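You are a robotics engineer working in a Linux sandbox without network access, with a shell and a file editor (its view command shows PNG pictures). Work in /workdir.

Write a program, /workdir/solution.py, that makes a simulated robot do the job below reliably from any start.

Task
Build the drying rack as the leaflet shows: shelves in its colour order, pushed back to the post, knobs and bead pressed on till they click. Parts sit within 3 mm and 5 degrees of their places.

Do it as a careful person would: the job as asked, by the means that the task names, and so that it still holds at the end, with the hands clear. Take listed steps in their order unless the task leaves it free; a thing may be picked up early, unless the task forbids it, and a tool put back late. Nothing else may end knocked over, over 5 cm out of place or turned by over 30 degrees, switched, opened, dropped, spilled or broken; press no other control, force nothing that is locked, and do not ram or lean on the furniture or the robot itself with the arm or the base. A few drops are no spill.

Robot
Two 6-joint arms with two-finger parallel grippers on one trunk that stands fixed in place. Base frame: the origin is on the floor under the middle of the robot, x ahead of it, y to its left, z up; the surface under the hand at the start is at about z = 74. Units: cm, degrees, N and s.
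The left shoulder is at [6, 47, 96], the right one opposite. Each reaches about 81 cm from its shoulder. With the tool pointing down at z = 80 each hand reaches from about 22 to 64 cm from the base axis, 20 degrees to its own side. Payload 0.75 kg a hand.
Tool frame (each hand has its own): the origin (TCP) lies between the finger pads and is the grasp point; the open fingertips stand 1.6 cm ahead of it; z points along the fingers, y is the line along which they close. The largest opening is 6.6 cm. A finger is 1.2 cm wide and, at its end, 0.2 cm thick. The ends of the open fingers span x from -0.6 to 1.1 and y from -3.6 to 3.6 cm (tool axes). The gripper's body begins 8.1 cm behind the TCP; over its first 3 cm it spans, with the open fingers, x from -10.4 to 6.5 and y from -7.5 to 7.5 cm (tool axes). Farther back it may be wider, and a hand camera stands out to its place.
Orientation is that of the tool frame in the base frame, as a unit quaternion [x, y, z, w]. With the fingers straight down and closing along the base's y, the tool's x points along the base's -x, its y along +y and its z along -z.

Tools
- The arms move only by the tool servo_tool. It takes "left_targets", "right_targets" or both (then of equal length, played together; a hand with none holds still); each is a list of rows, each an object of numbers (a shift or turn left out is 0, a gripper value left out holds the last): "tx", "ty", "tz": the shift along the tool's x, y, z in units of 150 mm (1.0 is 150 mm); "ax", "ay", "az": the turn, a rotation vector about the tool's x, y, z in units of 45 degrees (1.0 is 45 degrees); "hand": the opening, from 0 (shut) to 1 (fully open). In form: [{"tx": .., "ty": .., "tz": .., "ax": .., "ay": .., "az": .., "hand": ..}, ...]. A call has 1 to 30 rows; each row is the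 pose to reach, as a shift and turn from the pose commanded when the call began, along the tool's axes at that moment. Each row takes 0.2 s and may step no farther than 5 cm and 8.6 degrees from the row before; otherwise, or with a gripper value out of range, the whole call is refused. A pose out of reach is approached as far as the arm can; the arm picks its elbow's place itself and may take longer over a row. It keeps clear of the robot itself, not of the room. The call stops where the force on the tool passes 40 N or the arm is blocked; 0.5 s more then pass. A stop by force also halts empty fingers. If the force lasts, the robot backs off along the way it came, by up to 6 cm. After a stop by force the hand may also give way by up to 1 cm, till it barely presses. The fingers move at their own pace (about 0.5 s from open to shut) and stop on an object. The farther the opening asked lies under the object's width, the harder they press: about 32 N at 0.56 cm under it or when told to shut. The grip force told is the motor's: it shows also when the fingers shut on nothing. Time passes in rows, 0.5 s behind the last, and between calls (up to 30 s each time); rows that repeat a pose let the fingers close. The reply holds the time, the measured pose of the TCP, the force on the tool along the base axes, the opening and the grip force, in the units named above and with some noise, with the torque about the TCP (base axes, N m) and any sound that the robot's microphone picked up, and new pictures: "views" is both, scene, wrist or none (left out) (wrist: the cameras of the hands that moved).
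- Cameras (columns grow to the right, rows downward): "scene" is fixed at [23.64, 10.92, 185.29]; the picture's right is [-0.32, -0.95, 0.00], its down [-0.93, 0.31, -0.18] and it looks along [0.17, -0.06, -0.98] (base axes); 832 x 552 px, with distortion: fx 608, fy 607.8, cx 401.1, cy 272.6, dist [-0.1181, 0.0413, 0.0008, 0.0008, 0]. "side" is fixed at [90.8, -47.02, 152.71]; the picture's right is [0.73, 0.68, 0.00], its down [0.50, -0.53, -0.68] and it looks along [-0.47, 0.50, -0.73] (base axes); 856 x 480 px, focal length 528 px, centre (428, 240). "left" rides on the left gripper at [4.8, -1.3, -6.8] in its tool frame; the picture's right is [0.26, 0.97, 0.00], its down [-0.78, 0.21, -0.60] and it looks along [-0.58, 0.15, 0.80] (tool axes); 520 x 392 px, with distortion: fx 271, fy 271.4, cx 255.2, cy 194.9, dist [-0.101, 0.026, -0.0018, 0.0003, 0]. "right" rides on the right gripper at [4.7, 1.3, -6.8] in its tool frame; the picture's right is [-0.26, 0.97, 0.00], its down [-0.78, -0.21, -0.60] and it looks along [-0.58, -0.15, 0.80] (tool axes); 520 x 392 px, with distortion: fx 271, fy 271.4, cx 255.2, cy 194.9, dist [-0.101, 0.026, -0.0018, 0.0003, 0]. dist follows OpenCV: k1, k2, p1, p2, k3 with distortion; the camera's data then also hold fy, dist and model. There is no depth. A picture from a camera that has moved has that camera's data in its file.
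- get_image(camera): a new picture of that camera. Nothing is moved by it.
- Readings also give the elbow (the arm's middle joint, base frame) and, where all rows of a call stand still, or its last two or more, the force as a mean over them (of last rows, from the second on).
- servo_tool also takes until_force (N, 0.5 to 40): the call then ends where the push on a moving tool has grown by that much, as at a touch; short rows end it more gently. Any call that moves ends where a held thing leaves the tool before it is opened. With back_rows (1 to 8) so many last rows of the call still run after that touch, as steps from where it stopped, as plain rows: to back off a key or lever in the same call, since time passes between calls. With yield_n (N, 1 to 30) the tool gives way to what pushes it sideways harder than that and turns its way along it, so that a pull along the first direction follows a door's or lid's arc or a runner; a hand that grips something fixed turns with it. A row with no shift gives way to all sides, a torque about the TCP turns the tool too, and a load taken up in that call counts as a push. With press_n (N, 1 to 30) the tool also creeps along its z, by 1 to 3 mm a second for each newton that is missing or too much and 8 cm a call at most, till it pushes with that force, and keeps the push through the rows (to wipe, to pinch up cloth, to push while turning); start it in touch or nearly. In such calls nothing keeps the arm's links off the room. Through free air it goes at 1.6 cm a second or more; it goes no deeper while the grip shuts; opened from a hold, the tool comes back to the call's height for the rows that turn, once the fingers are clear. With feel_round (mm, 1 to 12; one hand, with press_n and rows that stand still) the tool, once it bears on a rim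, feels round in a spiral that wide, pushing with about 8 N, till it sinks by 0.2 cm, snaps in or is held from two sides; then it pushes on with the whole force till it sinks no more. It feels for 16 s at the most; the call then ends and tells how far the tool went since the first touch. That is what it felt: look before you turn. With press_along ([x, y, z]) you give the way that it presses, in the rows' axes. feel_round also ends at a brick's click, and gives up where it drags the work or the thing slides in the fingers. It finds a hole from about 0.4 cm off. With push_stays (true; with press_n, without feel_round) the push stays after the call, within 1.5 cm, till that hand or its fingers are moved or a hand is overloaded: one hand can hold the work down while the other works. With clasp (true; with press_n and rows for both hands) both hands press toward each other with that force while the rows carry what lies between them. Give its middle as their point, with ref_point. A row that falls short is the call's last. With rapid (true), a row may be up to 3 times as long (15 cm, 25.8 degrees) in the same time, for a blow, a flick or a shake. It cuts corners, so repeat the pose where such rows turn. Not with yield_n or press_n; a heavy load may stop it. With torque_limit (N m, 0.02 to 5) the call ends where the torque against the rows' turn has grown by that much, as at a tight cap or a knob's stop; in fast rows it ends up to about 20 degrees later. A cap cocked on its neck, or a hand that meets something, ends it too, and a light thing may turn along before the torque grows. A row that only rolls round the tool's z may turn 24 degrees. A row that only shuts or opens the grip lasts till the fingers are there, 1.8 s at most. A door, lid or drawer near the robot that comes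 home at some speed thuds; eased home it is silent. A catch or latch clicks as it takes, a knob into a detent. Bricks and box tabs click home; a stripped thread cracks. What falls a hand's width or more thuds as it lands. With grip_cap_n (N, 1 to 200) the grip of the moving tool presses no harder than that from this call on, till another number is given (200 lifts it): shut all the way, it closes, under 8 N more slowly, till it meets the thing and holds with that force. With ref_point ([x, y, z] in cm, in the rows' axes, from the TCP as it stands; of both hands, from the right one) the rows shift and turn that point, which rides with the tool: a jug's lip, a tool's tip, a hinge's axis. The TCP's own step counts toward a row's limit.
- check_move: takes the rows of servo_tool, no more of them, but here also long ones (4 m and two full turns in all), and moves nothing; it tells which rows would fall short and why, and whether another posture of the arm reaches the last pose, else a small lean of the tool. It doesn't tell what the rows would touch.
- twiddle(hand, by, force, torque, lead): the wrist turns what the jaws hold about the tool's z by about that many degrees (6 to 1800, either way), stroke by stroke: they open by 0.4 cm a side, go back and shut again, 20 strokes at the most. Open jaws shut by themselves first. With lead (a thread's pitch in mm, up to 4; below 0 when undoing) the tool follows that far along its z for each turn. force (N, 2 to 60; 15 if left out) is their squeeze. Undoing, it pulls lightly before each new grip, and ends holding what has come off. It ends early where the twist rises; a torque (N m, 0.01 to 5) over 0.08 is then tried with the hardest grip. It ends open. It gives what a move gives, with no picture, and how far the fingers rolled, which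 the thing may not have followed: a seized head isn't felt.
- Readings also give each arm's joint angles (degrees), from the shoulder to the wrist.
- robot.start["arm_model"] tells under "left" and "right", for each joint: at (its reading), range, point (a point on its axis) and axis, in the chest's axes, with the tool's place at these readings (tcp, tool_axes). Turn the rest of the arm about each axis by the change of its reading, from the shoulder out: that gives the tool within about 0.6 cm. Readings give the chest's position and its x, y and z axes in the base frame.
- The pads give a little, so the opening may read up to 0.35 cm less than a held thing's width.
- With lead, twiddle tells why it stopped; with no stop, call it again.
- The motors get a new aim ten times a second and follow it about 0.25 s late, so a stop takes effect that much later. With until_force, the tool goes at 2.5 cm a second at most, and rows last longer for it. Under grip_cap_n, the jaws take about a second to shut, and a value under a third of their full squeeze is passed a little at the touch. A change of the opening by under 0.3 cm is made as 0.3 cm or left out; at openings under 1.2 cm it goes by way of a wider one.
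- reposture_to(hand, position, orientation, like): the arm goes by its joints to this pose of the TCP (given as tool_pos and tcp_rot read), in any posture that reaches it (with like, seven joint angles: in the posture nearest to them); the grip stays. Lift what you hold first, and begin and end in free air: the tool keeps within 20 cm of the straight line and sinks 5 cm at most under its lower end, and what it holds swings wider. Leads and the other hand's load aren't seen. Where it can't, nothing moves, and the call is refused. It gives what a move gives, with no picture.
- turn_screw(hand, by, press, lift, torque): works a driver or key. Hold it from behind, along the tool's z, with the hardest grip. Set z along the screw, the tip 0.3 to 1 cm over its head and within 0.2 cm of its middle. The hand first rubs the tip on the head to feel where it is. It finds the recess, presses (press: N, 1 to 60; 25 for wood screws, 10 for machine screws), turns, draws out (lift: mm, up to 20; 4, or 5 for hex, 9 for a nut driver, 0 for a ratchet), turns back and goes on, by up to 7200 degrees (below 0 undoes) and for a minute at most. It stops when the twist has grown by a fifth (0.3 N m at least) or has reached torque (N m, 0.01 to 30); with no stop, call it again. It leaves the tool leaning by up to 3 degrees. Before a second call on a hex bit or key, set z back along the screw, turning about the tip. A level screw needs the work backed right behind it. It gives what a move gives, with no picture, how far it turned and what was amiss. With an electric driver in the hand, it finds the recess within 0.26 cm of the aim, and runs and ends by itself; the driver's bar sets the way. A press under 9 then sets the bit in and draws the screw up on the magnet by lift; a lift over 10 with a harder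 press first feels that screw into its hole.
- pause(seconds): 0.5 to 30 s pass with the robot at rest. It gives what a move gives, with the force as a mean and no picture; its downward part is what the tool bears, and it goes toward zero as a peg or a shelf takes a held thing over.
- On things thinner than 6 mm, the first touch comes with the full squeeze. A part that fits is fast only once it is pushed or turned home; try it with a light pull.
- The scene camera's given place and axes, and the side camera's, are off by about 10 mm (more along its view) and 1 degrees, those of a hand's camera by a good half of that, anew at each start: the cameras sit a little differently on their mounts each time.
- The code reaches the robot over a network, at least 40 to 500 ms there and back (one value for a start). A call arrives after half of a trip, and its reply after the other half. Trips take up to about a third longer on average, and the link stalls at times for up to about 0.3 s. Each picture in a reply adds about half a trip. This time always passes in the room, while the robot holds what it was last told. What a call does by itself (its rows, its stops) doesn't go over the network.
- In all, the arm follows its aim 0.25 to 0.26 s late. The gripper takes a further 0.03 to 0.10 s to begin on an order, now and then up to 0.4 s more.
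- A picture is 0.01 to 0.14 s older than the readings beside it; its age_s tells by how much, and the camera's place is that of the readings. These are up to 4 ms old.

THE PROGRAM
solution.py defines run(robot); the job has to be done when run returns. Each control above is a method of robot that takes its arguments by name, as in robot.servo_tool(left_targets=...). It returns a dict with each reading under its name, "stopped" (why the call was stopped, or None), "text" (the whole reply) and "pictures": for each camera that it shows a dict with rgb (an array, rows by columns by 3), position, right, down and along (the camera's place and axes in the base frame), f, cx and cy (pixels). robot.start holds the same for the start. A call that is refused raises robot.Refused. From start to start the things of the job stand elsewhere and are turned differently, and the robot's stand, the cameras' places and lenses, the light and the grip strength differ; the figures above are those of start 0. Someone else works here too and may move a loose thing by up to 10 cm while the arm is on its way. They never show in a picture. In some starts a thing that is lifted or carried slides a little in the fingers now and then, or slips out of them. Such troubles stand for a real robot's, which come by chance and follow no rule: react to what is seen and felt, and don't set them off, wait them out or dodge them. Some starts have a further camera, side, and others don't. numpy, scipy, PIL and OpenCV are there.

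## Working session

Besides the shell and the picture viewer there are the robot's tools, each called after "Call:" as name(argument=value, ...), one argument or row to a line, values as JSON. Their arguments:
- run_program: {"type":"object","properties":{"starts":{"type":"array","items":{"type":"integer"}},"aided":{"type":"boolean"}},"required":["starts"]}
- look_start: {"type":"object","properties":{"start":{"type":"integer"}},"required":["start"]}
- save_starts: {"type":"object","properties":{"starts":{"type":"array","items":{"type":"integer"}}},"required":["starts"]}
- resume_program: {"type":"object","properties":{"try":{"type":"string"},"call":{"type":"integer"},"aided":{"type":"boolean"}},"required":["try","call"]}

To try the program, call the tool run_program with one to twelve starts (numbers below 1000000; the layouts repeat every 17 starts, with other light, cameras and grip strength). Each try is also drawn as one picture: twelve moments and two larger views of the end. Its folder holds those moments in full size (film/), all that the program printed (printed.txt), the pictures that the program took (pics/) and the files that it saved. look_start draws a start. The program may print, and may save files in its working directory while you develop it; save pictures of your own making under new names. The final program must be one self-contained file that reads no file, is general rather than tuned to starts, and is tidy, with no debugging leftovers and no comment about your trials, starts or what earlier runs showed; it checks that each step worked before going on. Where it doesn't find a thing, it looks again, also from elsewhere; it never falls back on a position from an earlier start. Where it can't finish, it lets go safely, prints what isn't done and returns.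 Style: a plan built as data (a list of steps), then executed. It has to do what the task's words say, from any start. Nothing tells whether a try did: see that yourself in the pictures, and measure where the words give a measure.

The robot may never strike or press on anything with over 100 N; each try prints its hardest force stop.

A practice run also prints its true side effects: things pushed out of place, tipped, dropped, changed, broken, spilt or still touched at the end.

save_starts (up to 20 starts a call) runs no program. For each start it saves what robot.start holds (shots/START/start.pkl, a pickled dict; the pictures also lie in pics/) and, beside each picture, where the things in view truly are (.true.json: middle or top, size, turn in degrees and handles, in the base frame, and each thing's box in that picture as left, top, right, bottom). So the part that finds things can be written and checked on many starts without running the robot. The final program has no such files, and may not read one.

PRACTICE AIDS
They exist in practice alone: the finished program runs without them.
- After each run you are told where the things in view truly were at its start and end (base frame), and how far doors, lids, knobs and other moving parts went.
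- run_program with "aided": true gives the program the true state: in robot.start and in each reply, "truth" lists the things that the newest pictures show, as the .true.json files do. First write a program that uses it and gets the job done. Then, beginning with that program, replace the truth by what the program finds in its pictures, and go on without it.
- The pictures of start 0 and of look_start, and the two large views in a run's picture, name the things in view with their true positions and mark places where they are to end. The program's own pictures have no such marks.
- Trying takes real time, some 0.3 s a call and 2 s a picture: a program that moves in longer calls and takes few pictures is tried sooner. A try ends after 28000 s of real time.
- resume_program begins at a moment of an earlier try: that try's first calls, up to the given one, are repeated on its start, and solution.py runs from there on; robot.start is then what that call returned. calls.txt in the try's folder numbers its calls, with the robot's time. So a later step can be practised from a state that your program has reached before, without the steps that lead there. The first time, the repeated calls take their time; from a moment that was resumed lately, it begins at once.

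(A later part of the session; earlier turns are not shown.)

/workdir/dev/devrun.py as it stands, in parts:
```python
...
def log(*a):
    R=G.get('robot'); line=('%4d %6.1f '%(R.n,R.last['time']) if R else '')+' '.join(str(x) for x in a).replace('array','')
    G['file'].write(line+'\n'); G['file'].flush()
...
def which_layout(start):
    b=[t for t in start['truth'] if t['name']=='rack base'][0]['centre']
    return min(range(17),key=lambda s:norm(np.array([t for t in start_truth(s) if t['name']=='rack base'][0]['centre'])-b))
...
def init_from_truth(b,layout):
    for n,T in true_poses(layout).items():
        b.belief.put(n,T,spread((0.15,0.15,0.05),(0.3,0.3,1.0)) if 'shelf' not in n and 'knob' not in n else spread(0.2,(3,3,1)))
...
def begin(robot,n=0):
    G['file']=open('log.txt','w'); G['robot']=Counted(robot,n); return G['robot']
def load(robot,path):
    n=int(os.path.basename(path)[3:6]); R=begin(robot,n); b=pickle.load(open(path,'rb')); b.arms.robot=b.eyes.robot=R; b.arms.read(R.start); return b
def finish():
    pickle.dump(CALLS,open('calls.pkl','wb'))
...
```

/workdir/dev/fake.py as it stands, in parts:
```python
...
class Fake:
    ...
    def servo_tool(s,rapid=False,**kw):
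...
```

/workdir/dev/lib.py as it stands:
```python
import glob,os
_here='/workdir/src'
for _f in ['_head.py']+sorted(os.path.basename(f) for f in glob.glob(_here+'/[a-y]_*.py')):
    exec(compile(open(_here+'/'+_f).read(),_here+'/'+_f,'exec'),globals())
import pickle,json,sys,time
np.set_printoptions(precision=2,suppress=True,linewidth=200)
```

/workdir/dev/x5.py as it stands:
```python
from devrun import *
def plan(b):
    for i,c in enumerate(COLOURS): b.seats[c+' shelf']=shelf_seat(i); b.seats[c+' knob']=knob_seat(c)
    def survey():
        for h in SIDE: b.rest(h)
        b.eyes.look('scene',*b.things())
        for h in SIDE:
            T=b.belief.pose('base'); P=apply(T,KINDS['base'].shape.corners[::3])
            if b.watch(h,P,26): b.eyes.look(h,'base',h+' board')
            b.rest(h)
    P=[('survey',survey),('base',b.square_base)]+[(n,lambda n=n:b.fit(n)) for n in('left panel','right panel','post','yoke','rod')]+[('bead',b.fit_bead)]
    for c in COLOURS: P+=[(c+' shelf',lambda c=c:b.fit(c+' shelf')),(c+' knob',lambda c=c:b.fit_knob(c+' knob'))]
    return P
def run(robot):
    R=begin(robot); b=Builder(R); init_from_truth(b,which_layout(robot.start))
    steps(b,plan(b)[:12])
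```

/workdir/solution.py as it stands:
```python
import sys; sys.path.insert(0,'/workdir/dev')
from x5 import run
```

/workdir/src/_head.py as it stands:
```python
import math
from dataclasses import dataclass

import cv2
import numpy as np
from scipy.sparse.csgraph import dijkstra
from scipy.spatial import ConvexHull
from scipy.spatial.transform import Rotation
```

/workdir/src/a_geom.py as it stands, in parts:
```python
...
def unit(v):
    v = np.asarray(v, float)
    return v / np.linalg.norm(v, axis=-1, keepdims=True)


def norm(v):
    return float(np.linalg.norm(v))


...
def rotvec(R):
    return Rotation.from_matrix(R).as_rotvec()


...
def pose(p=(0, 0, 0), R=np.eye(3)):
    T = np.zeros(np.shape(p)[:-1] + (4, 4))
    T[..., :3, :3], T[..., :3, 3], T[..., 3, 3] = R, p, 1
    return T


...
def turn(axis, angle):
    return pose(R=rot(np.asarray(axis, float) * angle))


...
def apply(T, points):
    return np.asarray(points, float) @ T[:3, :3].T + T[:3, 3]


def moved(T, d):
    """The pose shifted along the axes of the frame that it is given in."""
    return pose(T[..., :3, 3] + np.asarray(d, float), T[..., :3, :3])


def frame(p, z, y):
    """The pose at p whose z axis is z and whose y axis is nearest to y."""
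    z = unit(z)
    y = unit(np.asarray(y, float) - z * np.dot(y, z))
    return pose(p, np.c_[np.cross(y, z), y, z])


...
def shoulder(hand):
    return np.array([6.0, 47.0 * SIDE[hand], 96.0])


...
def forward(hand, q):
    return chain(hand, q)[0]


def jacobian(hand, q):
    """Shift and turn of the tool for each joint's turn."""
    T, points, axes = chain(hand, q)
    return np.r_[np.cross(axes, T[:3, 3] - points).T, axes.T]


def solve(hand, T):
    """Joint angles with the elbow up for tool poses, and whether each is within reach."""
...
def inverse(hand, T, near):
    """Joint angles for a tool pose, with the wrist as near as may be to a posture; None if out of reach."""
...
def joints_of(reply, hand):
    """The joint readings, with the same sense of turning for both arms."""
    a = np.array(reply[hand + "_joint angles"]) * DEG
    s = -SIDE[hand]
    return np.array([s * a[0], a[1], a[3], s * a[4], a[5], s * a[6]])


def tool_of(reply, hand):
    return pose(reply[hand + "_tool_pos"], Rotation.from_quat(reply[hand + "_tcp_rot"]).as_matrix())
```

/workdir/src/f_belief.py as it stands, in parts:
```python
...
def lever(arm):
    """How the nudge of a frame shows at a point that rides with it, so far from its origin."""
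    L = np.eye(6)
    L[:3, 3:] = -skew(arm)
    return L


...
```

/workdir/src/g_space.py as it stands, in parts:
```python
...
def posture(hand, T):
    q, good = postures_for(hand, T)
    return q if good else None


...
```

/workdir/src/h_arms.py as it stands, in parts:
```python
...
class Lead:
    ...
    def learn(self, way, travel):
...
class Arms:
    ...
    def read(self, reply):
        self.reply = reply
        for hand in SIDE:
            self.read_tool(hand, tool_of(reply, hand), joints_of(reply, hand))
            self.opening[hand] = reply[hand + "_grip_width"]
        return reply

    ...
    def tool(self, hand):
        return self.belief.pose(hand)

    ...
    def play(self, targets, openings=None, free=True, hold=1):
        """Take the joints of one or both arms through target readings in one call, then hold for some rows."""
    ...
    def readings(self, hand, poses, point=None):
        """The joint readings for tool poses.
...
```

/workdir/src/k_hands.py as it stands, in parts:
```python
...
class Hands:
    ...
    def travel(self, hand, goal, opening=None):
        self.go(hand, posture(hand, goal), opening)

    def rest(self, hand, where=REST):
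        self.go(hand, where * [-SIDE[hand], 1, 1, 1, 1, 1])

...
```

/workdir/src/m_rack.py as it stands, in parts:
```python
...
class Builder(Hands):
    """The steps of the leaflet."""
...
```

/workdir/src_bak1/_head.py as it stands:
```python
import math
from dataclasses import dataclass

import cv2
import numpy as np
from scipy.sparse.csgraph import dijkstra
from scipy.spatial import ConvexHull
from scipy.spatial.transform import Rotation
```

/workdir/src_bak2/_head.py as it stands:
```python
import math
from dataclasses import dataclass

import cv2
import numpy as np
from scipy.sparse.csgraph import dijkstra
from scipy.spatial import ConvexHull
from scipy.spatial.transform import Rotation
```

```bash
cd /workdir; for s in 9 0 6 15; do echo "== $s"; awk '/STEP/{if(n)printf "%s:%d pecks %s t=%s; ",n,p,st,$2; n=$4" "$5; p=0; st=""} /peck/{p++} /TROUBLE/{print $0} END{print n,p}' runs/019_start$s/log.txt; grep " seat " runs/019_start$s/log.txt | cut -c14-; done; echo; grep -v "  see" runs/019_start9/log.txt | awk '/STEP right panel/{f=1} f' | cut -c1-100 | head -48
```

```text
== 9
survey :0 pecks  t=18.2; base :0 pecks  t=89.5; left panel:1 pecks  t=128.8;  198  279.0 TROUBLE the right panel does not go in
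right panel 15
 seat left panel [ 0.08 -0.17  0.06 -0.36 -0.3  -0.01]
== 0
survey :0 pecks  t=22.0; base :0 pecks  t=78.6; left panel:6 pecks  t=195.4; right panel:1 pecks  t=251.2;  220  433.3 TROUBLE the post does not go in
post  15
 seat left panel [ 0.03 -0.13  0.02 -0.08  0.07  0.06]
 seat right panel [-0.03 -0.15  0.01 -0.04  0.21  0.02]
== 6
survey :0 pecks  t=19.1; base :0 pecks  t=88.5; left panel:2 pecks  t=145.1; right panel:4 pecks  t=203.7; post :4 pecks  t=274.8; yoke :1 pecks  t=319.6; rod :7 pecks  t=421.3;  311  421.3 TROUBLE no hand can take the bead to its place (10, 0)
 311  421.3 TROUBLE no hand can take the bead to its place (10, 0)
 311  421.3 TROUBLE no hand can take the bead to its place (10, 0)
bead  0
 seat left panel [ 0.04 -0.19  0.04 -0.31 -0.14  0.27]
 seat right panel [-0.05 -0.2   0.09 -0.23 -0.02  0.31]
 seat post [ 0.04 -0.1   0.09 -0.5  -0.07 -0.04]
 seat yoke [-0.09 -0.03  0.12  0.37 -0.16  0.2 ]
 seat rod [-1.67 -0.09  0.06 -1.21  1.35  0.81]
== 15
survey :0 pecks  t=17.6; base :0 pecks  t=86.8; left panel:1 pecks  t=120.8; right panel:1 pecks  t=158.7; post :3 pecks  t=210.7; yoke :1 pecks  t=257.2; rod :2 pecks  t=310.0;  255  365.5 TROUBLE the move was stopped: stopped in row 1 (left hand): the arm was blocked (arm near the other arm); the commanded pose is now the measured one
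bead  1
 seat left panel [ 0.   -0.1   0.03 -0.16 -0.08  0.08]
 seat right panel [-0.04 -0.11  0.01 -0.13  0.03 -0.07]
 seat post [ 0.02 -0.11  0.08 -0.06 -0.16  0.3 ]
 seat yoke [-0.02 -0.08  0.08  0.53 -0.14  0.39]
 seat rod [-1.03 -0.07  0.01  1.19  0.48  0.15]

  69  128.8 STEP right panel
  69  128.8   note choice right panel right cost 0.1 grip 13 stops 2
  75  138.9   miss take [ 0.05  0.04 -0.02]
  76  139.9   note grip right panel 0.86 for 0.86, force 30.0
  84  151.0   nose  3.97 [0.49 0.16 0.  ] [ 0.23 -1.06 -0.24] [-5.4, -10.5, -4.0] base [42.93 -0.07 
  84  151.0   note peck right panel 1.6 [0 0]
  87  153.9   nose  2.21 [ 0.16  0.1  -0.  ] [ 0.38 -0.35 -0.12] [1.2, 2.8, 2.5] base [42.93 -0.07 7
  88  157.3   nose  0.89 [0.03 0.3  0.  ] [ 1.03  0.16 -0.01] [1.6, 2.7, 2.7] base [42.93 -0.07 75.9
  90  157.3   nose  0.93 [ 0.02  0.15 -0.  ] [ 0.6   0.24 -0.03] [1.6, 2.7, 2.7] base [42.93 -0.06 7
  91  160.8   nose  1.48 [-0.7  -0.03 -0.  ] [-7.63  1.21  0.66] [-3.5, -0.8, 17.6] base [42.93 -0.0
  91  160.8   note peck right panel 1.6 [0 0]
  94  163.6   nose  1.60 [ 0.2  -0.18 -0.  ] [-0.69 -0.89  0.14] [5.2, 8.4, 9.9] base [42.94 -0.06 7
  95  166.5   nose  1.58 [-0.02  0.58 -0.  ] [ 0.77 -0.34  0.25] [3.6, 5.4, 11.7] base [42.94 -0.06 
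  95  166.5   note peck right panel 1.6 [0 0]
  98  168.8   nose  1.90 [ 0.17 -0.59 -0.  ] [-1.95 -0.61  0.06] [1.6, 1.6, 1.2] base [42.93 -0.06 7
 101  172.3   nose  1.59 [ 0.37 -0.4  -0.  ] [-1.38 -0.95  0.1 ] [6.0, 9.2, 9.4] base [42.93 -0.06 7
 104  175.6   nose  1.60 [ 0.37 -0.56 -0.  ] [-1.94 -1.08  0.33] [3.4, 4.9, 8.9] base [42.94 -0.06 7
 105  178.5   nose  1.53 [ 0.14  0.73 -0.  ] [ 0.66 -0.8   0.5 ] [4.1, 5.6, 10.7] base [42.94 -0.06 
 105  178.5   note peck right panel 1.6 [0.11 0.  ]
 108  180.9   nose  2.03 [-0.07 -1.19 -0.  ] [-3.89 -0.44 -0.08] [1.6, 2.5, 2.1] base [42.95 -0.05 7
 111  184.4   nose  1.59 [ 0.25 -0.53  0.  ] [-1.89 -1.03 -0.13] [4.5, 7.6, 8.0] base [42.96 -0.05 7
 114  187.6   nose  1.60 [ 0.35 -0.56  0.  ] [-2.04 -1.19  0.04] [2.2, 2.9, 5.0] base [42.96 -0.05 7
 115  190.2   nose  1.58 [0.15 0.82 0.  ] [ 1.25 -0.84  0.61] [3.8, 7.0, 11.9] base [42.96 -0.05 75.
 115  190.2   note peck right panel 1.6 [-0.05  0.1 ]
 118  192.4   nose  1.88 [-0.07 -1.36 -0.  ] [-4.4  -0.02 -0.62] [1.3, 3.4, 1.6] base [42.96 -0.04 7
 121  195.9   nose  1.61 [ 0.58 -0.44 -0.  ] [-2.11 -1.36  1.05] [4.9, 8.2, 7.7] base [42.96 -0.05 7
 124  198.9   nose  2.00 [ 0.21 -0.12 -0.  ] [-0.7  -0.8  -0.45] [1.3, 2.7, 2.1] base [42.96 -0.05 7
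 125  202.3   nose  1.62 [0.04 0.89 0.  ] [ 1.22 -0.29  0.56] [3.1, 6.9, 11.6] base [42.96 -0.05 75.
 125  202.3   note peck right panel 1.6 [-0.06 -0.1 ]
 128  204.5   nose  2.04 [ 0.13 -0.57 -0.  ] [-1.53 -0.5  -0.38] [0.8, 1.5, 2.1] base [42.96 -0.05 7
 131  207.6   nose  1.92 [ 0.1  -0.42  0.  ] [-0.93 -0.48 -0.29] [0.5, 2.0, 1.6] base [42.96 -0.04 7
 134  210.6   nose  1.90 [ 0.22 -0.3  -0.  ] [-0.63 -0.71 -0.25] [0.7, 2.6, 1.7] base [42.96 -0.04 7
 135  213.3   nose  1.61 [ 0.01  0.77 -0.  ] [1.54 0.   0.65] [2.6, 7.1, 11.5] base [42.96 -0.04 75.
 135  213.3   note peck right panel 1.6 [0.06 0.1 ]
 138  215.5   nose  2.06 [ 0.21 -0.93 -0.  ] [-3.05 -0.4  -0.32] [1.3, 2.3, 2.4] base [42.97 -0.04 7
 141  218.6   nose  1.95 [-0.07 -0.01  0.  ] [-0.25  0.   -0.2 ] [0.2, 3.3, 0.9] base [42.97 -0.04 7
 142  221.2   nose  0.82 [ 0.    0.75 -0.  ] [2.31 0.53 0.11] [-0.2, 1.0, 2.0] base [42.97 -0.04 75.
 144  221.2   nose  0.82 [-0.05  0.69 -0.  ] [2.19 0.72 0.18] [-0.2, 1.0, 2.0] base [42.97 -0.03 75.
 145  224.6   nose  1.49 [-0.46  0.39 -0.  ] [-7.09  0.52  1.09] [-3.6, -1.1, 16.0] base [42.97 -0.0
 145  224.6   note peck right panel 1.6 [-0.11  0.  ]
 148  227.4   nose  1.61 [ 0.45 -0.23 -0.  ] [-0.75 -0.8   0.32] [2.9, 6.3, 6.8] base [42.98 -0.03 7
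 151  230.3   nose  1.84 [ 0.32 -0.22 -0.  ] [-0.56 -0.52 -0.36] [2.3, 3.8, 1.4] base [42.97 -0.03 7
 152  233.0   nose  1.61 [ 0.1  0.6 -0. ] [ 1.08 -0.16  0.62] [3.0, 6.6, 9.5] base [42.97 -0.03 75.9
 152  233.0   note peck right panel 1.6 [ 0.06 -0.1 ]
 155  235.2   nose  2.29 [-0.   -0.49  0.  ] [-1.25 -0.37 -0.2 ] [0.6, 3.2, 1.6] base [42.97 -0.03 7
 158  238.0   nose  2.24 [ 0.16 -0.24  0.  ] [-0.43 -0.57 -0.25] [0.7, 3.2, 1.5] base [42.97 -0.03 7
 159  240.7    ! servo_tool None {'right hand out of reach, approached as far as the arm can': 'row 
 159  240.7   nose  1.71 [-0.05 -0.04  0.  ] [ 0.08  0.26 -0.27] [0.5, 1.0, 3.3] base [42.97 -0.03 7
```

```bash
cd /workdir/dev; cat > leads.py <<'EOF'
from lib import *
run,hand,a,b=sys.argv[1],sys.argv[2],int(sys.argv[3]),int(sys.argv[4])
C=pickle.load(open(f'/workdir/runs/{run}/calls.pkl','rb'))
st=pickle.load(open(f'/workdir/shots/{int(run.split("start")[1])%17}/start.pkl','rb'))
cmd=tool_of(st,hand); qc=joints_of(st,hand)
for n,k,kw,r in C:
    if k!='servo_tool': continue
    rows=kw.get(hand+'_targets')
    q=inverse(hand,tool_of(r,hand),joints_of(r,hand))
    if q is None: q=joints_of(r,hand)
    if rows:
        path=[cmd@pose(np.array([x.get(k,0) for k in('tx','ty','tz')])*15,rot(np.array([x.get(k,0) for k in('ax','ay','az')])*45*DEG)) for x in rows]
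        cmd=path[-1]; qs=[inverse(hand,T,q) for T in path]
        if a<=n<=b:
            print(n,len(rows),'q',q/DEG,'lead',(qs[-1]-q)/DEG if qs[-1] is not None else None,'sh',np.array([x[1] if x is not None else np.nan for x in qs])[[0,len(qs)//2,-1]]/DEG,'el',np.array([x[2] if x is not None else np.nan for x in qs])[[0,len(qs)//2,-1]]/DEG,'F',r[hand+'_contact_force'][2])
        if r['stopped'] or any('reach' in k for k in r): cmd=tool_of(r,hand); print(n,'reset')
EOF
python leads.py 019_start9 right 79 135
```

```text
79 3 q [ 4.27 12.05 92.88 -2.51 68.86  7.92] lead [-0.13 -1.89 -0.28 -0.19  0.36 -0.46] sh [10.36 10.16 10.16] el [93.14 92.6  92.6 ] F -5.3
82 17 q [ 56.54  28.96  65.92 -18.78  78.01  61.89] lead [ 0.46 -1.17  1.14 -0.24 -0.67  0.41] sh [ 9.63 19.9  27.8 ] el [91.15 76.86 67.05] F -4.0
85 7 q [ 56.53  28.97  69.25 -18.7   74.23  62.9 ] lead [ 0.06 -1.23  2.18 -0.07 -1.15  0.28] sh [27.71 27.73 27.74] el [69.91 70.79 71.43] F 2.5
88 10 q [ 56.31  29.01  71.68 -18.42  71.4   63.35] lead [ 0.09 -1.28  2.24 -0.08 -1.17  0.28] sh [27.69 27.72 27.73] el [71.78 73.11 73.92] F 2.7
91 10 q [51.57 36.02 57.54 -9.78 80.83 54.5 ] lead [-0.33  0.59  2.64  0.47 -1.21  0.29] sh [29.3  36.42 36.62] el [70.68 59.86 60.19] F 17.6
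92 11 q [ 56.44  29.8   69.11 -18.41  73.92  62.67] lead [ 0.22 -1.74  2.42  0.21 -1.07  0.17] sh [34.03 27.62 28.06] el [60.06 70.26 71.53] F 9.9
95 6 q [ 56.56  29.2   70.46 -19.56  71.94  63.4 ] lead [ 0.26 -1.12  2.28  0.67 -1.05  0.41] sh [28.06 28.08 28.08] el [71.76 72.5  72.75] F 11.7
96 8 q [ 56.47  29.23  69.56 -18.42  73.55  62.86] lead [ 0.09 -1.2   1.73 -0.26 -0.82  0.34] sh [28.01 28.02 28.03] el [70.07 70.65 71.29] F 1.2
99 10 q [ 57.13  28.45  71.99 -20.78  71.29  64.64] lead [ 0.19 -1.46  1.9   0.54 -0.94  0.13] sh [27.22 26.78 26.99] el [71.76 73.14 73.89] F 9.4
102 9 q [ 57.55  27.85  73.37 -22.24  69.76  65.89] lead [ 0.27 -1.47  1.94  0.42 -0.83  0.28] sh [25.13 26.16 26.38] el [75.13 74.57 75.31] F 8.9
105 6 q [ 58.    27.47  74.8  -24.89  67.45  67.7 ] lead [ 0.49 -1.06  2.39  0.59 -1.08  1.08] sh [26.4  26.41 26.41] el [76.17 76.94 77.19] F 10.7
106 9 q [ 58.29  27.52  73.55 -23.88  69.43  67.84] lead [ 0.27 -1.18  1.82 -0.05 -1.03  0.1 ] sh [26.33 26.33 26.35] el [74.25 74.29 75.37] F 2.1
109 10 q [ 59.58  26.44  77.43 -28.8   65.88  71.77] lead [ 0.23 -1.53  1.97  0.48 -0.85  0.24] sh [25.54 24.64 24.91] el [75.69 78.72 79.4 ] F 8.0
112 9 q [ 60.11  25.63  79.46 -31.24  63.93  73.76] lead [ 0.34 -1.45  1.84  0.34 -0.74  0.4 ] sh [22.92 23.9  24.18] el [81.13 80.64 81.29] F 5.0
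115 6 q [ 60.77  24.93  81.88 -35.22  61.18  76.8 ] lead [ 0.11 -0.71  1.65  1.12 -0.68  0.8 ] sh [24.2  24.21 24.22] el [82.48 83.28 83.54] F 11.9
116 8 q [ 60.62  24.98  80.67 -33.1   62.79  75.7 ] lead [ 0.08 -1.09  1.43 -0.27 -0.45  0.39] sh [23.87 23.87 23.88] el [80.85 81.42 82.09] F 1.6
119 10 q [ 61.78  24.01  84.66 -39.67  59.65  80.22] lead [ 0.49 -1.21  1.41  0.39 -0.27  0.63] sh [23.08 22.47 22.81] el [82.68 85.48 86.07] F 7.7
122 8 q [ 62.75  23.9   84.81 -41.99  60.16  83.56] lead [ 0.08 -1.09  1.65 -0.38 -0.91  0.57] sh [22.79 22.8  22.81] el [85.14 85.77 86.46] F 2.1
125 10 q [ 62.68  23.69  86.83 -44.74  57.47  85.59] lead [ 0.18 -0.84  2.25  0.64 -0.85  1.1 ] sh [22.82 22.84 22.85] el [87.13 88.34 89.08] F 11.6
126 8 q [ 63.07  23.61  85.43 -42.71  59.95  84.41] lead [ 0.11 -0.9   1.48 -0.2  -0.75  0.32] sh [22.68 22.69 22.7 ] el [85.6  86.23 86.92] F 2.1
129 8 q [ 63.47  23.63  86.17 -44.29  59.51  85.86] lead [ 0.19 -1.02  1.51 -0.62 -0.6   0.66] sh [22.57 22.6  22.61] el [85.49 86.99 87.68] F 1.6
132 8 q [ 63.64  23.61  86.49 -45.15  59.45  86.22] lead [ 0.2  -1.05  1.54 -0.55 -0.68  0.87] sh [22.53 22.54 22.55] el [86.09 87.33 88.03] F 1.7
135 6 q [ 63.67  23.23  88.8  -48.56  56.75  89.15] lead [ 0.14 -0.64  1.85  1.06 -0.53  0.63] sh [22.57 22.59 22.59] el [89.04 90.25 90.65] F 11.5
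159 reset
163 reset
173 reset
183 reset
187 reset
191 reset
198 reset
```

```bash
cd /workdir; f(){ grep -v "  see" runs/019_start$1/log.txt | awk -v a="STEP $2" -v b="STEP $3" 'index($0,a){f=1} index($0,b){f=0} f' | grep "nose\|peck\|!" | sed 's/  */ /g; s/\[ /[/g; s/ base .*//' | cut -d' ' -f2,4- ; }; f 0 "left panel" "right panel" | head -24; echo; f 6 "right panel" "post"; echo; f 0 post yoke | head -14; grep "choice post" runs/019_start*/log.txt
```

```text
38 nose 4.21 [-0.23 -0.08 0. ] [1.15 0.82 -0.58] [-5.6, 10.2, -3.6]
38 note peck left panel 1.6 [0 0]
41 nose 2.12 [-0.19 0.83 -0. ] [0.63 0.25 0.44] [3.0, -5.4, 2.9]
44 nose 2.35 [0.14 -0.29 0. ] [-0.08 -0.14 0.11] [3.4, -5.3, 1.9]
47 nose 1.97 [-0.08 0.1 -0. ] [-0.01 0.01 0.36] [5.0, -7.1, 2.0]
48 nose 1.51 [0.2 -0. 0. ] [0.14 -0.36 -0.1 ] [5.8, -9.7, 11.3]
48 note peck left panel 1.6 [0 0]
51 nose 2.14 [-0.05 -0.26 0. ] [-0.6 -0.03 0.13] [-2.8, 4.7, -2.5]
52 nose 1.54 [0.25 -0.01 0. ] [0.04 -0.61 -0.36] [5.7, -9.9, 12.5]
52 note peck left panel 1.6 [0 0]
55 nose 2.01 [-0.17 -0.09 0. ] [-0.31 -0.03 -0.07] [4.4, -6.2, 1.5]
56 nose 1.28 [0.04 -0.04 0. ] [0.04 -0.34 -0.09] [2.5, -5.0, 2.3]
59 nose 1.04 [-0.06 -0.41 -0. ] [-4.22 -0.27 -0.19] [-8.5, 11.7, -4.1]
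60 nose 0.35 [-0.06 -0.06 0. ] [-0.14 0.13 -0.11] [1.0, -2.4, 3.2]
61 note peck left panel 1.6 [0.11 0. ]
64 nose 0.37 [0.02 0.08 0. ] [2.06 -0.37 0.12] [5.6, -7.7, -0.5]
65 nose 0.95 [-0.14 -0.07 0. ] [-0.15 0.3 0.35] [3.7, -5.6, -0.9]
67 nose 1.11 [-0.02 -0.3 -0. ] [-10.59 -1.1 -0.94] [3.7, -5.6, -0.9]
68 nose -0.14 [-0.32 1.11 -0. ] [0.98 0.4 0.82] [5.1, -5.1, 9.5]
70 nose 0.26 [-0.12 0.07 0. ] [2.49 2.46 -0.69] [5.1, -5.1, 9.5]
70 note peck left panel 1.6 [-0.05 0.1 ]
73 nose 2.02 [0.34 0.07 0. ] [0.91 1.97 -0.46] [2.2, -6.4, 1.2]
74 nose 1.68 [0.45 0.34 0. ] [0.56 -0.39 -0.29] [2.1, -8.2, 10.9]
74 note peck left panel 1.6 [-0.06 -0.1 ]

97 nose 4.06 [0.34 0.79 -0. ] [1.06 -1.01 0.07] [1.1, 3.3, 2.2]
97 note peck right panel 1.6 [0 0]
100 nose 1.90 [0.23 0.26 0. ] [0.47 -0.32 -0.27] [4.2, 4.6, 1.4]
103 nose 2.00 [0.34 -0.03 -0. ] [0. -0.55 -0.13] [5.0, 4.6, 0.7]
106 nose 1.90 [0.17 -0.06 0. ] [0.14 -0.32 -0.02] [4.2, 4.4, 1.1]
107 nose 1.57 [-0.16 0.14 -0. ] [0.46 0.4 -0.06] [6.2, 5.8, 11.9]
107 note peck right panel 1.6 [0 0]
110 nose 2.14 [0.15 -0.25 0. ] [-0.31 -0.38 -0.02] [3.5, 4.5, 1.6]
111 nose 1.62 [-0.12 0.33 -0. ] [0.83 0.53 0.25] [5.0, 5.0, 12.4]
111 note peck right panel 1.6 [0 0]
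114 nose 2.03 [0.26 -0.14 -0. ] [-0.11 -0.19 -0.17] [4.7, 4.4, 1.5]
115 nose 1.62 [-0.04 0.17 0. ] [0.79 0.6 0.04] [5.9, 6.7, 11.3]
115 note peck right panel 1.6 [0.11 0. ]
118 nose 2.23 [-0.07 -0.16 -0. ] [0.03 0.45 0.09] [3.8, 3.9, 1.7]
119 nose 1.03 [0.05 -0.06 -0. ] [0.49 0.54 0.17] [3.8, 3.9, 1.3]
121 nose 1.05 [-0.03 -0.05 -0. ] [0.55 0.74 0.1 ] [3.8, 3.9, 1.3]
122 nose 0.13 [-0.03 -0.25 -0. ] [0.15 -0.11 0.44] [-1.1, -0.1, 4.1]
124 nose 0.12 [-0.03 -0.18 0. ] [0.44 -0.09 0.46] [-1.1, -0.1, 4.1]

143 nose 5.07 [0.04 0.13 0. ] [0.5 0.06 -0.28] [3.9, -3.3, 4.2]
143 note peck post 1.8 [0 0]
145 nose 2.79 [0.16 0.04 -0. ] [0.19 -0.32 -0.08] [3.9, -3.9, 3.9]
146 nose 1.85 [0.62 -0.06 -0. ] [0.22 -1.52 0.1 ] [8.9, -9.4, 13.1]
146 note peck post 1.8 [0 0]
148 nose 1.90 [-0.18 0.19 -0. ] [0.47 -0.07 0.09] [8.3, -8.4, 7.1]
149 nose 1.81 [0.49 0.14 0. ] [0.46 -1.39 0.12] [6.9, -8.7, 13.0]
149 note peck post 1.8 [0 0]
151 nose 1.99 [-0.65 0.16 -0. ] [0.77 1.96 0.32] [5.2, -6.0, 3.2]
153 nose 1.94 [-0.64 0.1 0. ] [-0.17 2.97 -0. ] [9.8, -10.3, 10.7]
155 nose 1.96 [-0.15 0.08 -0. ] [-0.07 0.49 0.01] [-0.8, 1.0, 2.5]
156 nose 1.86 [0.68 0.03 0. ] [0.09 -1.38 -0.13] [8.6, -8.5, 12.7]
156 note peck post 1.8 [0.11 0. ]
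158 nose 2.16 [-0.81 0.02 -0. ] [-0.3 2.97 0.04] [2.7, -2.6, 2.3]
runs/019_start0/log.txt: 127  251.2   note choice post left cost 0.1 grip 3 stops 2
runs/019_start15/log.txt:  95  158.7   note choice post left cost 2.8 grip 7 stops 2
runs/019_start6/log.txt: 128  203.7   note choice post right cost 3.0 grip 27 stops 2
```

```bash
cd /workdir/dev; cat > x10.py <<'EOF'
from devrun import *
def run(robot):
    R=begin(robot); b=Builder(R); lay=which_layout(robot.start); init_from_truth(b,lay); A=b.arms
    hand='left' if lay in(9,13) else 'right'; s=SIDE[hand]; b.rest(OTHER[hand])
    xy=np.array([50,5*s,93.]) if lay in(9,15) else np.array([44,8*s,94.])
    out=unit((xy-shoulder(hand))*[1,1,0]); tang=np.cross(EZ,out)
    goal=frame(xy,-EZ*math.cos(.35)+out*math.sin(.35),tang*(1 if lay in(9,15) else -1))@turn(EZ,0.3); N=np.array([0.38,0,13.]); P=apply(goal,N)
    b.travel(hand,moved(goal,EZ*3)); log('q',A.posture(hand)/DEG)
    def nose(): d=apply(A.tool(hand),N)-P; return np.array([d@out,d@tang,d[2]])
    def J(): return np.array([out,tang,EZ])@(lever(A.tool(hand)[:3,:3]@N)@jacobian(hand,A.posture(hand)))[:3]
    def arc(): d=nose(); j=J()[:,1]; return (d-j*d[2]/j[2])[:2]
    def along(hs,lock,free=True,slope=0): A.run(hand,A.readings(hand,[moved(goal,(EZ+slope*out)*h) for h in hs],N if lock else None),free=free)
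    def send(dq,n=3):
        lead=A.lead[hand]; q=b.belief.joints[hand]; C=forward(hand,q+lead.now); rows=[]
        for k in list(range(1,n+1))+[n]:
            D=inv(C)@forward(hand,q+lead.now+dq*k/n); rows.append(dict(zip(("tx","ty","tz","ax","ay","az"),map(float,np.r_[D[:3,3]/15,rotvec(D[:3,:3])/(45*DEG)]))))
        lead.now=lead.now+dq; A.read(R.servo_tool(**{hand+'_targets':rows})); return b.belief.joints[hand]-q
    for i in range(7):
        along(np.r_[0.7,0.55+0.8*np.array([1,1,.7,.42,.18,0])],True); a=nose(); along(np.linspace(nose()[2],0,6)[1:],True,False); log('A',a,nose())
    for i in range(8):
        along(np.r_[0.8,0.55+1.1*np.array([1,1,.75,.55,.35,.16,0])],False); a=nose(); along(np.linspace(nose()[2],0,6)[1:],False,False); log('B',a,nose())
    for i in range(9):
        j=J()[:,1]; along(np.r_[0.8,0.7+1.1*np.array([1,1,.75,.55,.35,.16,0])],False,True,j[0]/j[2]); seq=[arc()]; h=nose()[2]
        for k in range(5):
            if norm(arc())<0.05: break
            Jq=J(); M=(Jq[:2]-np.outer(Jq[:2,1]/Jq[2,1],Jq[2]))[:,[0,4]]; w=np.zeros(6); w[[0,4]]=-np.linalg.solve(M,arc()); L=A.lead[hand]
            w[np.abs(w)<0.025*DEG]=0; way=np.sign(w)
            dq=np.where(w!=0,w+way*L.play-L.now,0); got=send(dq,1); L.learn(way,np.abs(got)); seq.append(arc())
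        L=A.lead[hand]; dq=-L.now*np.array([1,0,1,1,1,1])*(0.8 if i%2 else 0); dq[1]=-nose()[2]/J()[2,1]+L.play[1]-L.now[1]; got=send(dq,4)
        log('C',i%2,'h %.2f'%h,*seq,'->',arc(),'%.2f'%nose()[2],got/DEG)
    finish()
EOF
echo "import sys; sys.path.insert(0,'/workdir/dev')
from x10 import run" > ../solution.py
```

```text
(no output)
```

Call:
run_program(
  starts=[9,13,15,16],
  aided=true,
)

```text
start 9: the program ran to its end; ended at 136 s after 75 calls; force stops 0; side effects: none; picture: runs/020_start9/film.png
truly, at the start (base frame, cm): rack base middle [41.2, -5.2, 75.0], turned 16.0 degrees; side panel middle [49.0, 38.1, 85.4], turned -90.0 degrees; side panel middle [49.0, -44.1, 85.4], turned 90.0 degrees; stop post middle [45.5, 14.5, 82.1], turned -90.0 degrees; yoke middle [51.8, -30.0, 76.0], turned -90.0 degrees; handle rod middle [52.1, 22.9, 76.1], turned 0.0 degrees; slatted shelf middle [32.2, 18.7, 75.5], turned -90.0 degrees; slatted shelf middle [31.5, -40.8, 75.5], turned -166.0 degrees; slatted shelf middle [31.5, 39.2, 75.5], turned -159.0 degrees; slatted shelf middle [32.2, -24.7, 75.5], turned -90.0 degrees; end bead middle [45.2, -20.5, 75.7], turned -180.0 degrees; shelf knob middle [48.1, 29.5, 75.5], turned 117.0 degrees; shelf knob middle [43.1, -27.6, 75.5], turned -152.0 degrees; shelf knob middle [56.3, 12.9, 75.2], turned -53.0 degrees; shelf knob middle [43.1, -48.7, 74.9], turned -56.0 degrees; rack board middle [39.0, -32.0, 75.1], turned -90.0 degrees
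truly, at the end (base frame, cm): rack base middle [41.2, -5.2, 75.0], turned 16.0 degrees; side panel middle [49.0, 38.1, 85.4], turned -90.0 degrees; side panel middle [49.0, -44.1, 85.4], turned 90.0 degrees; stop post middle [45.5, 14.5, 82.1], turned -90.0 degrees; yoke middle [51.8, -30.0, 76.0], turned -90.0 degrees; handle rod middle [52.1, 22.9, 76.1], turned 0.0 degrees; slatted shelf middle [32.2, 18.7, 75.5], turned -90.0 degrees; slatted shelf middle [31.5, -40.8, 75.5], turned -166.0 degrees; slatted shelf middle [31.5, 39.2, 75.5], turned -159.0 degrees; slatted shelf middle [32.2, -24.7, 75.5], turned -90.0 degrees; end bead middle [45.2, -20.5, 75.7], turned -180.0 degrees; shelf knob middle [48.1, 29.5, 75.5], turned 117.0 degrees; shelf knob middle [43.1, -27.6, 75.5], turned -152.0 degrees; shelf knob middle [56.3, 12.9, 75.2], turned -53.0 degrees; shelf knob middle [43.1, -48.7, 74.9], turned -56.0 degrees; leaflet middle [74.5, -3.6, 87.3], turned -88.0 degrees

start 13: the program ran to its end; ended at 135 s after 64 calls; force stops 0; side effects: none; picture: runs/020_start13/film.png
truly, at the start (base frame, cm): rack base middle [50.4, -1.1, 75.0], turned -80.0 degrees; side panel middle [54.0, 38.1, 85.4], turned -90.0 degrees; side panel middle [54.0, -44.1, 85.4], turned 90.0 degrees; stop post middle [50.5, 14.5, 82.1], turned -90.0 degrees; yoke middle [56.8, -30.0, 76.0], turned -90.0 degrees; handle rod middle [57.1, 22.9, 76.1], turned 0.0 degrees; slatted shelf middle [37.2, 18.7, 75.5], turned -90.0 degrees; slatted shelf middle [36.1, -47.6, 75.5], turned 164.0 degrees; slatted shelf middle [36.7, 37.4, 75.5], turned -10.0 degrees; slatted shelf middle [37.5, -21.3, 75.5], turned 96.0 degrees; end bead middle [50.2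, -20.5, 75.7], turned -180.0 degrees; shelf knob middle [58.7, 34.6, 75.5], turned -99.0 degrees; shelf knob middle [49.3, -25.0, 75.5], turned -65.0 degrees; shelf knob middle [51.6, 33.8, 75.5], turned -141.0 degrees; shelf knob middle [48.4, -37.5, 75.5], turned -13.0 degrees; rack board middle [44.0, -32.0, 75.1], turned -90.0 degrees
truly, at the end (base frame, cm): rack base middle [50.4, -1.1, 75.0], turned -80.0 degrees; side panel middle [54.0, 38.1, 85.4], turned -90.0 degrees; side panel middle [54.0, -44.1, 85.4], turned 90.0 degrees; stop post middle [50.5, 14.5, 82.1], turned -90.0 degrees; yoke middle [56.8, -30.0, 76.0], turned -90.0 degrees; handle rod middle [57.1, 22.9, 76.1], turned 0.0 degrees; slatted shelf middle [37.2, 18.7, 75.5], turned -90.0 degrees; slatted shelf middle [36.1, -47.6, 75.5], turned 164.0 degrees; slatted shelf middle [36.7, 37.4, 75.5], turned -10.0 degrees; slatted shelf middle [37.5, -21.3, 75.5], turned 96.0 degrees; end bead middle [50.2, -20.5, 75.7], turned -180.0 degrees; shelf knob middle [58.7, 34.6, 75.5], turned -99.0 degrees; shelf knob middle [49.3, -25.0, 75.5], turned -65.0 degrees; shelf knob middle [51.6, 33.8, 75.5], turned -141.0 degrees; shelf knob middle [48.4, -37.5, 75.5], turned -13.0 degrees; rack board middle [44.0, 26.0, 75.1], turned -90.0 degrees

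start 15: the program ran to its end; ended at 147 s after 85 calls; force stops 0; side effects: none; picture: runs/020_start15/film.png
truly, at the start (base frame, cm): rack base middle [49.6, -3.4, 75.0], turned -90.0 degrees; side panel middle [49.0, 38.1, 85.4], turned -90.0 degrees; side panel middle [49.0, -44.1, 85.4], turned 90.0 degrees; stop post middle [45.5, 14.5, 82.1], turned -90.0 degrees; yoke middle [51.8, -30.0, 76.0], turned -90.0 degrees; handle rod middle [52.1, 22.9, 76.1], turned 0.0 degrees; slatted shelf middle [32.2, 18.7, 75.5], turned -90.0 degrees; slatted shelf middle [32.2, -39.3, 75.5], turned -90.0 degrees; slatted shelf middle [31.0, 40.8, 75.5], turned 169.0 degrees; slatted shelf middle [32.2, -24.7, 75.5], turned -90.0 degrees; end bead middle [45.1, -20.5, 75.7], turned -180.0 degrees; shelf knob middle [46.1, 18.3, 75.5], turned 0.0 degrees; shelf knob middle [34.8, -13.0, 74.9], turned -35.0 degrees; shelf knob middle [58.1, 26.2, 74.9], turned 79.0 degrees; shelf knob middle [45.0, -36.0, 75.5], turned 90.0 degrees; rack board middle [39.0, 26.0, 75.1], turned -90.0 degrees
truly, at the end (base frame, cm): rack base middle [49.6, -3.4, 75.0], turned -90.0 degrees; side panel middle [49.0, 38.1, 85.4], turned -90.0 degrees; side panel middle [49.0, -44.1, 85.4], turned 90.0 degrees; stop post middle [45.5, 14.5, 82.1], turned -90.0 degrees; yoke middle [51.8, -30.0, 76.0], turned -90.0 degrees; handle rod middle [52.1, 22.9, 76.1], turned 0.0 degrees; slatted shelf middle [32.2, 18.7, 75.5], turned -90.0 degrees; slatted shelf middle [32.2, -39.3, 75.5], turned -90.0 degrees; slatted shelf middle [31.0, 40.8, 75.5], turned 169.0 degrees; slatted shelf middle [32.2, -24.7, 75.5], turned -90.0 degrees; end bead middle [45.1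, -20.5, 75.7], turned -180.0 degrees; shelf knob middle [46.1, 18.3, 75.5], turned 0.0 degrees; shelf knob middle [34.8, -13.0, 74.9], turned -35.0 degrees; shelf knob middle [58.1, 26.2, 74.9], turned 79.0 degrees; shelf knob middle [45.0, -36.0, 75.5], turned 90.0 degrees; leaflet middle [77.3, -7.4, 87.3], turned -95.0 degrees

start 16: the program ran to its end; ended at 145 s after 73 calls; force stops 0; side effects: none; picture: runs/020_start16/film.png
truly, at the start (base frame, cm): rack base middle [44.8, -3.0, 75.0], turned -174.0 degrees; side panel middle [54.0, 38.1, 85.4], turned -90.0 degrees; side panel middle [54.2, -43.7, 85.4], turned 91.0 degrees; stop post middle [50.5, 14.5, 82.1], turned -90.0 degrees; yoke middle [56.8, -29.5, 76.0], turned -89.0 degrees; handle rod middle [57.1, 22.9, 76.1], turned 0.0 degrees; slatted shelf middle [37.8, 17.5, 75.5], turned 57.0 degrees; slatted shelf middle [38.1, -43.8, 75.5], turned -159.0 degrees; slatted shelf middle [38.3, 35.4, 75.5], turned -93.0 degrees; slatted shelf middle [37.1, -24.5, 75.5], turned -89.0 degrees; end bead middle [50.0, -20.1, 75.7], turned -179.0 degrees; shelf knob middle [63.2, 13.3, 74.9], turned 30.0 degrees; shelf knob middle [58.5, -18.5, 75.5], turned 19.0 degrees; shelf knob middle [63.3, 33.7, 74.9], turned -82.0 degrees; shelf knob middle [50.1, -38.3, 75.5], turned 144.0 degrees; rack board middle [44.0, 26.0, 75.1], turned -90.0 degrees
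truly, at the end (base frame, cm): rack base middle [44.8, -3.0, 75.0], turned -174.0 degrees; side panel middle [54.0, 38.1, 85.4], turned -90.0 degrees; side panel middle [54.2, -43.7, 85.4], turned 91.0 degrees; stop post middle [50.5, 14.5, 82.1], turned -90.0 degrees; yoke middle [56.8, -29.5, 76.0], turned -89.0 degrees; handle rod middle [57.1, 22.9, 76.1], turned 0.0 degrees; slatted shelf middle [37.8, 17.5, 75.5], turned 57.0 degrees; slatted shelf middle [38.1, -43.8, 75.5], turned -159.0 degrees; slatted shelf middle [38.3, 35.4, 75.5], turned -93.0 degrees; slatted shelf middle [37.1, -24.5, 75.5], turned -89.0 degrees; end bead middle [50.0, -20.1, 75.7], turned -179.0 degrees; shelf knob middle [63.2, 13.3, 74.9], turned 30.0 degrees; shelf knob middle [58.5, -18.5, 75.5], turned 19.0 degrees; shelf knob middle [63.3, 33.7, 74.9], turned -82.0 degrees; shelf knob middle [50.1, -38.3, 75.5], turned 144.0 degrees; rack board middle [44.0, -31.7, 75.1], turned -89.0 degrees
```

```bash
cd /workdir; python - <<'EOF'
import re,numpy as np
np.set_printoptions(precision=2,suppress=True,linewidth=200)
for s in(9,13,15,16):
    L=open(f'runs/020_start{s}/log.txt').read().split('\n'); print('==',s,L[0][12:])
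    for k in 'AB':
        a=np.array([[float(x) for x in re.findall(r'-?\d+\.\d*',l[14:])] for l in L if l[12:14]==k+' '])
        print(k,'brink mean',a[1:,:3].mean(0),'sd',a[1:,:3].std(0),'end mean',a[1:,3:].mean(0),'sd',a[1:,3:].std(0))
    for l in L:
        if l[12:14]=='C ': print(re.sub(r'\s+',' ',l[12:]).replace('[ ','[').replace('0.','.'))
EOF
```

```text
== 9 q [-43.52  40.13  51.48   0.15  68.93  17.38]
A brink mean [ 0.06 -0.03  0.58] sd [0.06 0.09 0.23] end mean [-0.   -0.07  0.05] sd [0.03 0.06 0.12]
B brink mean [-0.07 -0.04  0.41] sd [0.05 0.08 0.15] end mean [-0.01 -0.02  0.04] sd [0.07 0.04 0.23]
C 0 h .56 [.01 .15] [. .05] -> [-.09 -.09] -.09 [-.13 .37 .37 .02 -.15 -.09]
C 1 h .46 [.03 -.14] [-.24 -.09] [-.22 .04] [-.25 -.07] [.03 -.12] [.03 -.12] -> [.07 -.11] .18 [.09 .15 -.01 -.18 -.06 .14]
C 0 h .81 [.05 -.05] [-.17 .16] [-.11 .06] [.01 .07] [-.13 .05] [.16 -.1 ] -> [.14 -.03] .03 [-.06 .5 .13 .27 -.09 -.09]
C 1 h .59 [.09 .03] [-.44 .01] [.1 .09] [.01 .05] [-.03 .02] -> [-.04 -. ] .35 [-.08 .09 .25 .12 -.2 -.11]
C 0 h .68 [-.03 -.01] -> [-.04 -.01] .02 [.01 .41 .36 -.01 -.29 .11]
C 1 h .77 [-.02 -.14] [-.01 -.02] -> [.07 -.06] .40 [-.04 .1 .51 .01 -.61 -.04]
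C 0 h .65 [-.06 .07] [-.17 -.14] [.13 -. ] [.07 .09] [.03 .03] -> [.05 -.08] .64 [-.04 -.01 .11 -.12 -.12 .09]
C 1 h .67 [-.11 -.08] [-.08 -.02] [-.1 -.02] [-.1 -.02] [-.1 -.02] [-.11 -.02] -> [-.19 -.06] .00 [-.04 .23 .7 .01 -.44 -. ]
C 0 h .71 [-.03 -. ] -> [-.13 .04] .20 [.05 .34 .15 -.04 .08 .07]
== 13 q [ -45.84   25.28   74.4    -0.17   61.02 -162.91]
A brink mean [ 0.01 -0.04  0.5 ] sd [0.13 0.03 0.26] end mean [-0.03 -0.09  0.04] sd [0.05 0.06 0.2 ]
B brink mean [-0.   -0.02  0.54] sd [0.06 0.08 0.03] end mean [-0.02  0.02 -0.08] sd [0.05 0.05 0.1 ]
C 0 h .44 [-.11 .15] [.01 .13] [-.01 -.01] -> [-.03 -.03] .00 [-.12 .47 .08 .21 -.05 -.36]
C 1 h .82 [-.1 -.01] [-.1 -.01] [-.05 -.01] [. .] -> [.03 -.01] -.03 [.05 .88 -.09 -.13 .02 .14]
C 0 h .59 [.04 .02] -> [.06 .03] -.26 [-.07 .57 .54 .18 -.58 -.27]
C 1 h .75 [-.03 -.01] -> [-.18 -.03] -.30 [-.01 .68 .57 -.01 -.3 .03]
C 0 h .71 [. .1] [.03 .03] -> [.12 -.07] .03 [-.12 .66 .08 .06 -.26 -.21]
C 1 h .60 [-.01 -.11] [-.01 -.11] [-.02 -.06] [-.01 .01] -> [.01 .12] -.30 [-.05 .95 -.08 .34 .04 -.31]
C 0 h .70 [-.02 -.1 ] [.03 -.09] [.03 -.09] [.03 -.07] [.02 -.01] -> [. .04] -.06 [.19 .75 -.08 -.3 .11 .25]
C 1 h .64 [-.01 .08] [-.04 .03] -> [-.15 -.04] -.25 [-.18 .67 .13 .23 .09 -.29]
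C 0 h .69 [-.04 .02] -> [-.05 .15] -.04 [-.04 .31 .79 .35 -.78 -.25]
== 15 q [43.9  40.83 50.29 -0.03 69.64 17.41]
A brink mean [-0.01 -0.06  0.55] sd [0.04 0.06 0.15] end mean [ 0.03 -0.02  0.06] sd [0.07 0.05 0.15]
B brink mean [-0.02 -0.03  0.43] sd [0.04 0.1  0.12] end mean [ 0.01 -0.02  0.05] sd [0.04 0.06 0.14]
C 0 h .48 [.03 .03] -> [.07 -.09] .11 [-. .11 .48 -.21 -.48 .05]
C 1 h .73 [.04 .07] [-.15 .08] [-.05 .04] [.02 .03] -> [-.1 -.02] -.02 [-.06 .72 -.05 .02 .27 -.01]
C 0 h .68 [. -.1] [-.05 -.07] [-.04 .21] [.05 -.08] [. -.05] [. -.05] -> [.09 -.02] .64 [.08 .07 .09 -.12 -.26 .23]
C 1 h .75 [-.09 -.03] [-.09 -.03] [-.09 -.03] [-.09 -.03] [-.09 -.03] [-.09 -.03] -> [.01 -.05] .34 [-.02 .11 .59 .01 -.7 -.03]
C 0 h .74 [.08 -.05] [-.06 .04] [.17 -.03] [.17 -.03] [.17 -.03] [.17 -.03] -> [.01 .08] .54 [.11 .19 -. -.03 .33 .26]
C 1 h .67 [-.08 .03] [-.08 .04] [-.08 .04] [-.15 .02] [-.15 .02] [-.15 .02] -> [-.09 -.11] .42 [-.05 .01 .47 -.13 -.52 -.13]
C 0 h .73 [-.08 .09] [.09 -.08] [.08 -.07] [.08 -.07] [.08 -.07] [.08 -.07] -> [-. -.03] .33 [.08 .45 -.14 -.09 .28 .01]
C 1 h .73 [-.05 .18] [-.19 .07] [.02 .04] -> [.08 -.07] .42 [.01 .08 .32 -.23 -.4 -.18]
C 0 h .67 [-.05 .09] [-.04 .03] [-.04 .03] [-.04 .03] [-.04 .03] [-.04 .03] -> [-.04 -.09] .22 [-.01 -. .88 -.21 -.76 .04]
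== 16 q [  45.7    25.1    74.79    0.31   60.92 -162.93]
A brink mean [0.02 0.01 0.57] sd [0.06 0.1  0.13] end mean [ 0.03 -0.01  0.1 ] sd [0.05 0.03 0.09]
B brink mean [-0.02 -0.05  0.51] sd [0.05 0.05 0.16] end mean [-0.05  0.02 -0.07] sd [0.1  0.05 0.14]
C 0 h .74 [.06 .07] [-.18 -.09] [-.11 -.04] [-.08 .24] [-.06 -.07] [-.04 -.02] -> [.11 -.02] -.03 [.01 .47 .17 -. -.48 -.22]
C 1 h .44 [-.09 -.04] [-.08 .16] [.04 .08] [.02 .07] [.02 -.05] [.02 -.06] -> [-.06 -.09] -.10 [.03 .41 .18 -.1 -.01 .21]
C 0 h .64 [.01 .11] [.05 .01] [-.15 -.04] [.07 -.05] [-.16 -. ] [-.02 -.02] -> [.06 -.11] -.18 [-.03 .64 .12 -.12 -.3 .02]
C 1 h .64 [.06 -.08] [-.26 -.09] [.06 -.05] [-.17 -.06] [-.05 -.03] [-.05 -.03] -> [.02 -.01] .16 [.07 .32 .15 -.1 -.29 .25]
C 0 h .79 [.09 .09] [.06 .07] [.01 .05] -> [-.15 .05] -.09 [-.02 .62 -.01 .06 .33 -.13]
C 1 h .70 [. -.11] [-.03 -.03] -> [-.04 .06] .06 [.01 .44 .22 .16 -.21 -.06]
C 0 h .62 [-.01 .02] -> [-.03 .03] -.12 [.02 .41 .6 -.03 -.59 .06]
C 1 h .51 [.03 .02] -> [.04 -.01] .18 [-.03 .19 .26 -.01 -.29 -.13]
C 0 h .74 [-.03 .01] -> [.01 .04] .09 [-.1 .39 .53 .27 -.62 -.32]
```

```bash
cd /workdir; grep -n "nose\|peck" runs/019_start15/log.txt | awk '/peck post/{f=1} /yoke/{f=0} f' | cut -c1-110 | head -12; ls runs/019_start15/ov | awk '$0>"102" && $0<"116"' | tr '\n' ' '
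```

```text
124: 111  181.3   note peck post 1.8 [0 0]
129: 114  184.1   nose  1.89 [-0.07 -0.26 -0.  ] [-0.15 -0.04 -0.11] [6.8, -6.0, 3.9] base [43.48 -0.24 75.96]
130: 115  186.7   nose  1.42 [-0.01  0.07 -0.  ] [ 0.39 -0.14 -0.32] [1.9, -0.7, 2.1] base [43.48 -0.24 75.96]
135: 117  186.7   nose  1.51 [ 0.04  0.01 -0.  ] [ 0.34 -0.33 -0.19] [1.9, -0.7, 2.1] base [43.48 -0.24 75.96]
136: 117  186.7   note peck post 1.8 [0 0]
141: 120  189.8   nose  2.40 [0.05 0.03 0.  ] [ 0.25 -0.23  0.2 ] [4.4, -4.2, 1.6] base [43.49 -0.25 75.96] [ 
142: 121  193.1   nose  1.55 [-0.05  0.07  0.  ] [ 0.42 -0.14 -0.29] [-1.1, 0.1, 1.3] base [43.49 -0.25 75.96]
147: 124  194.3   nose  1.20 [ 0.06 -0.02 -0.  ] [ 0.27 -0.3  -0.09] [5.0, -5.1, 3.6] base [43.48 -0.25 75.96]
148: 125  197.8   nose  0.42 [0.1  0.06 0.  ] [ 0.39 -0.59 -0.05] [2.7, -3.4, 2.6] base [43.48 -0.25 75.96] [-
149: 125  197.8   note peck post 1.8 [0 0]
154: 128  200.5   nose  2.52 [ 0.12 -0.05  0.  ] [-0.01 -0.49  0.24] [5.1, -4.4, 3.0] base [43.49 -0.25 75.96]
155: 129  203.8   nose  1.26 [ 0.07  0.04 -0.  ] [ 0.46 -0.31 -0.22] [4.6, -3.7, 3.2] base [43.49 -0.25 75.96]
103_left.jpg 105_left.jpg 107_left.jpg 110_left.jpg 111_right.jpg 113_left.jpg 114_right.jpg 
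```

```bash
cd /workdir; python - <<'EOF'
import cv2,numpy as np
a=cv2.imread('runs/019_start15/ov/114_right.jpg'); b=cv2.imread('runs/019_start15/ov/113_left.jpg')
cv2.imwrite('v/m.png',np.hstack([a[:,140:900],b[:,200:900]]))
EOF
```

```text
(no output)
```

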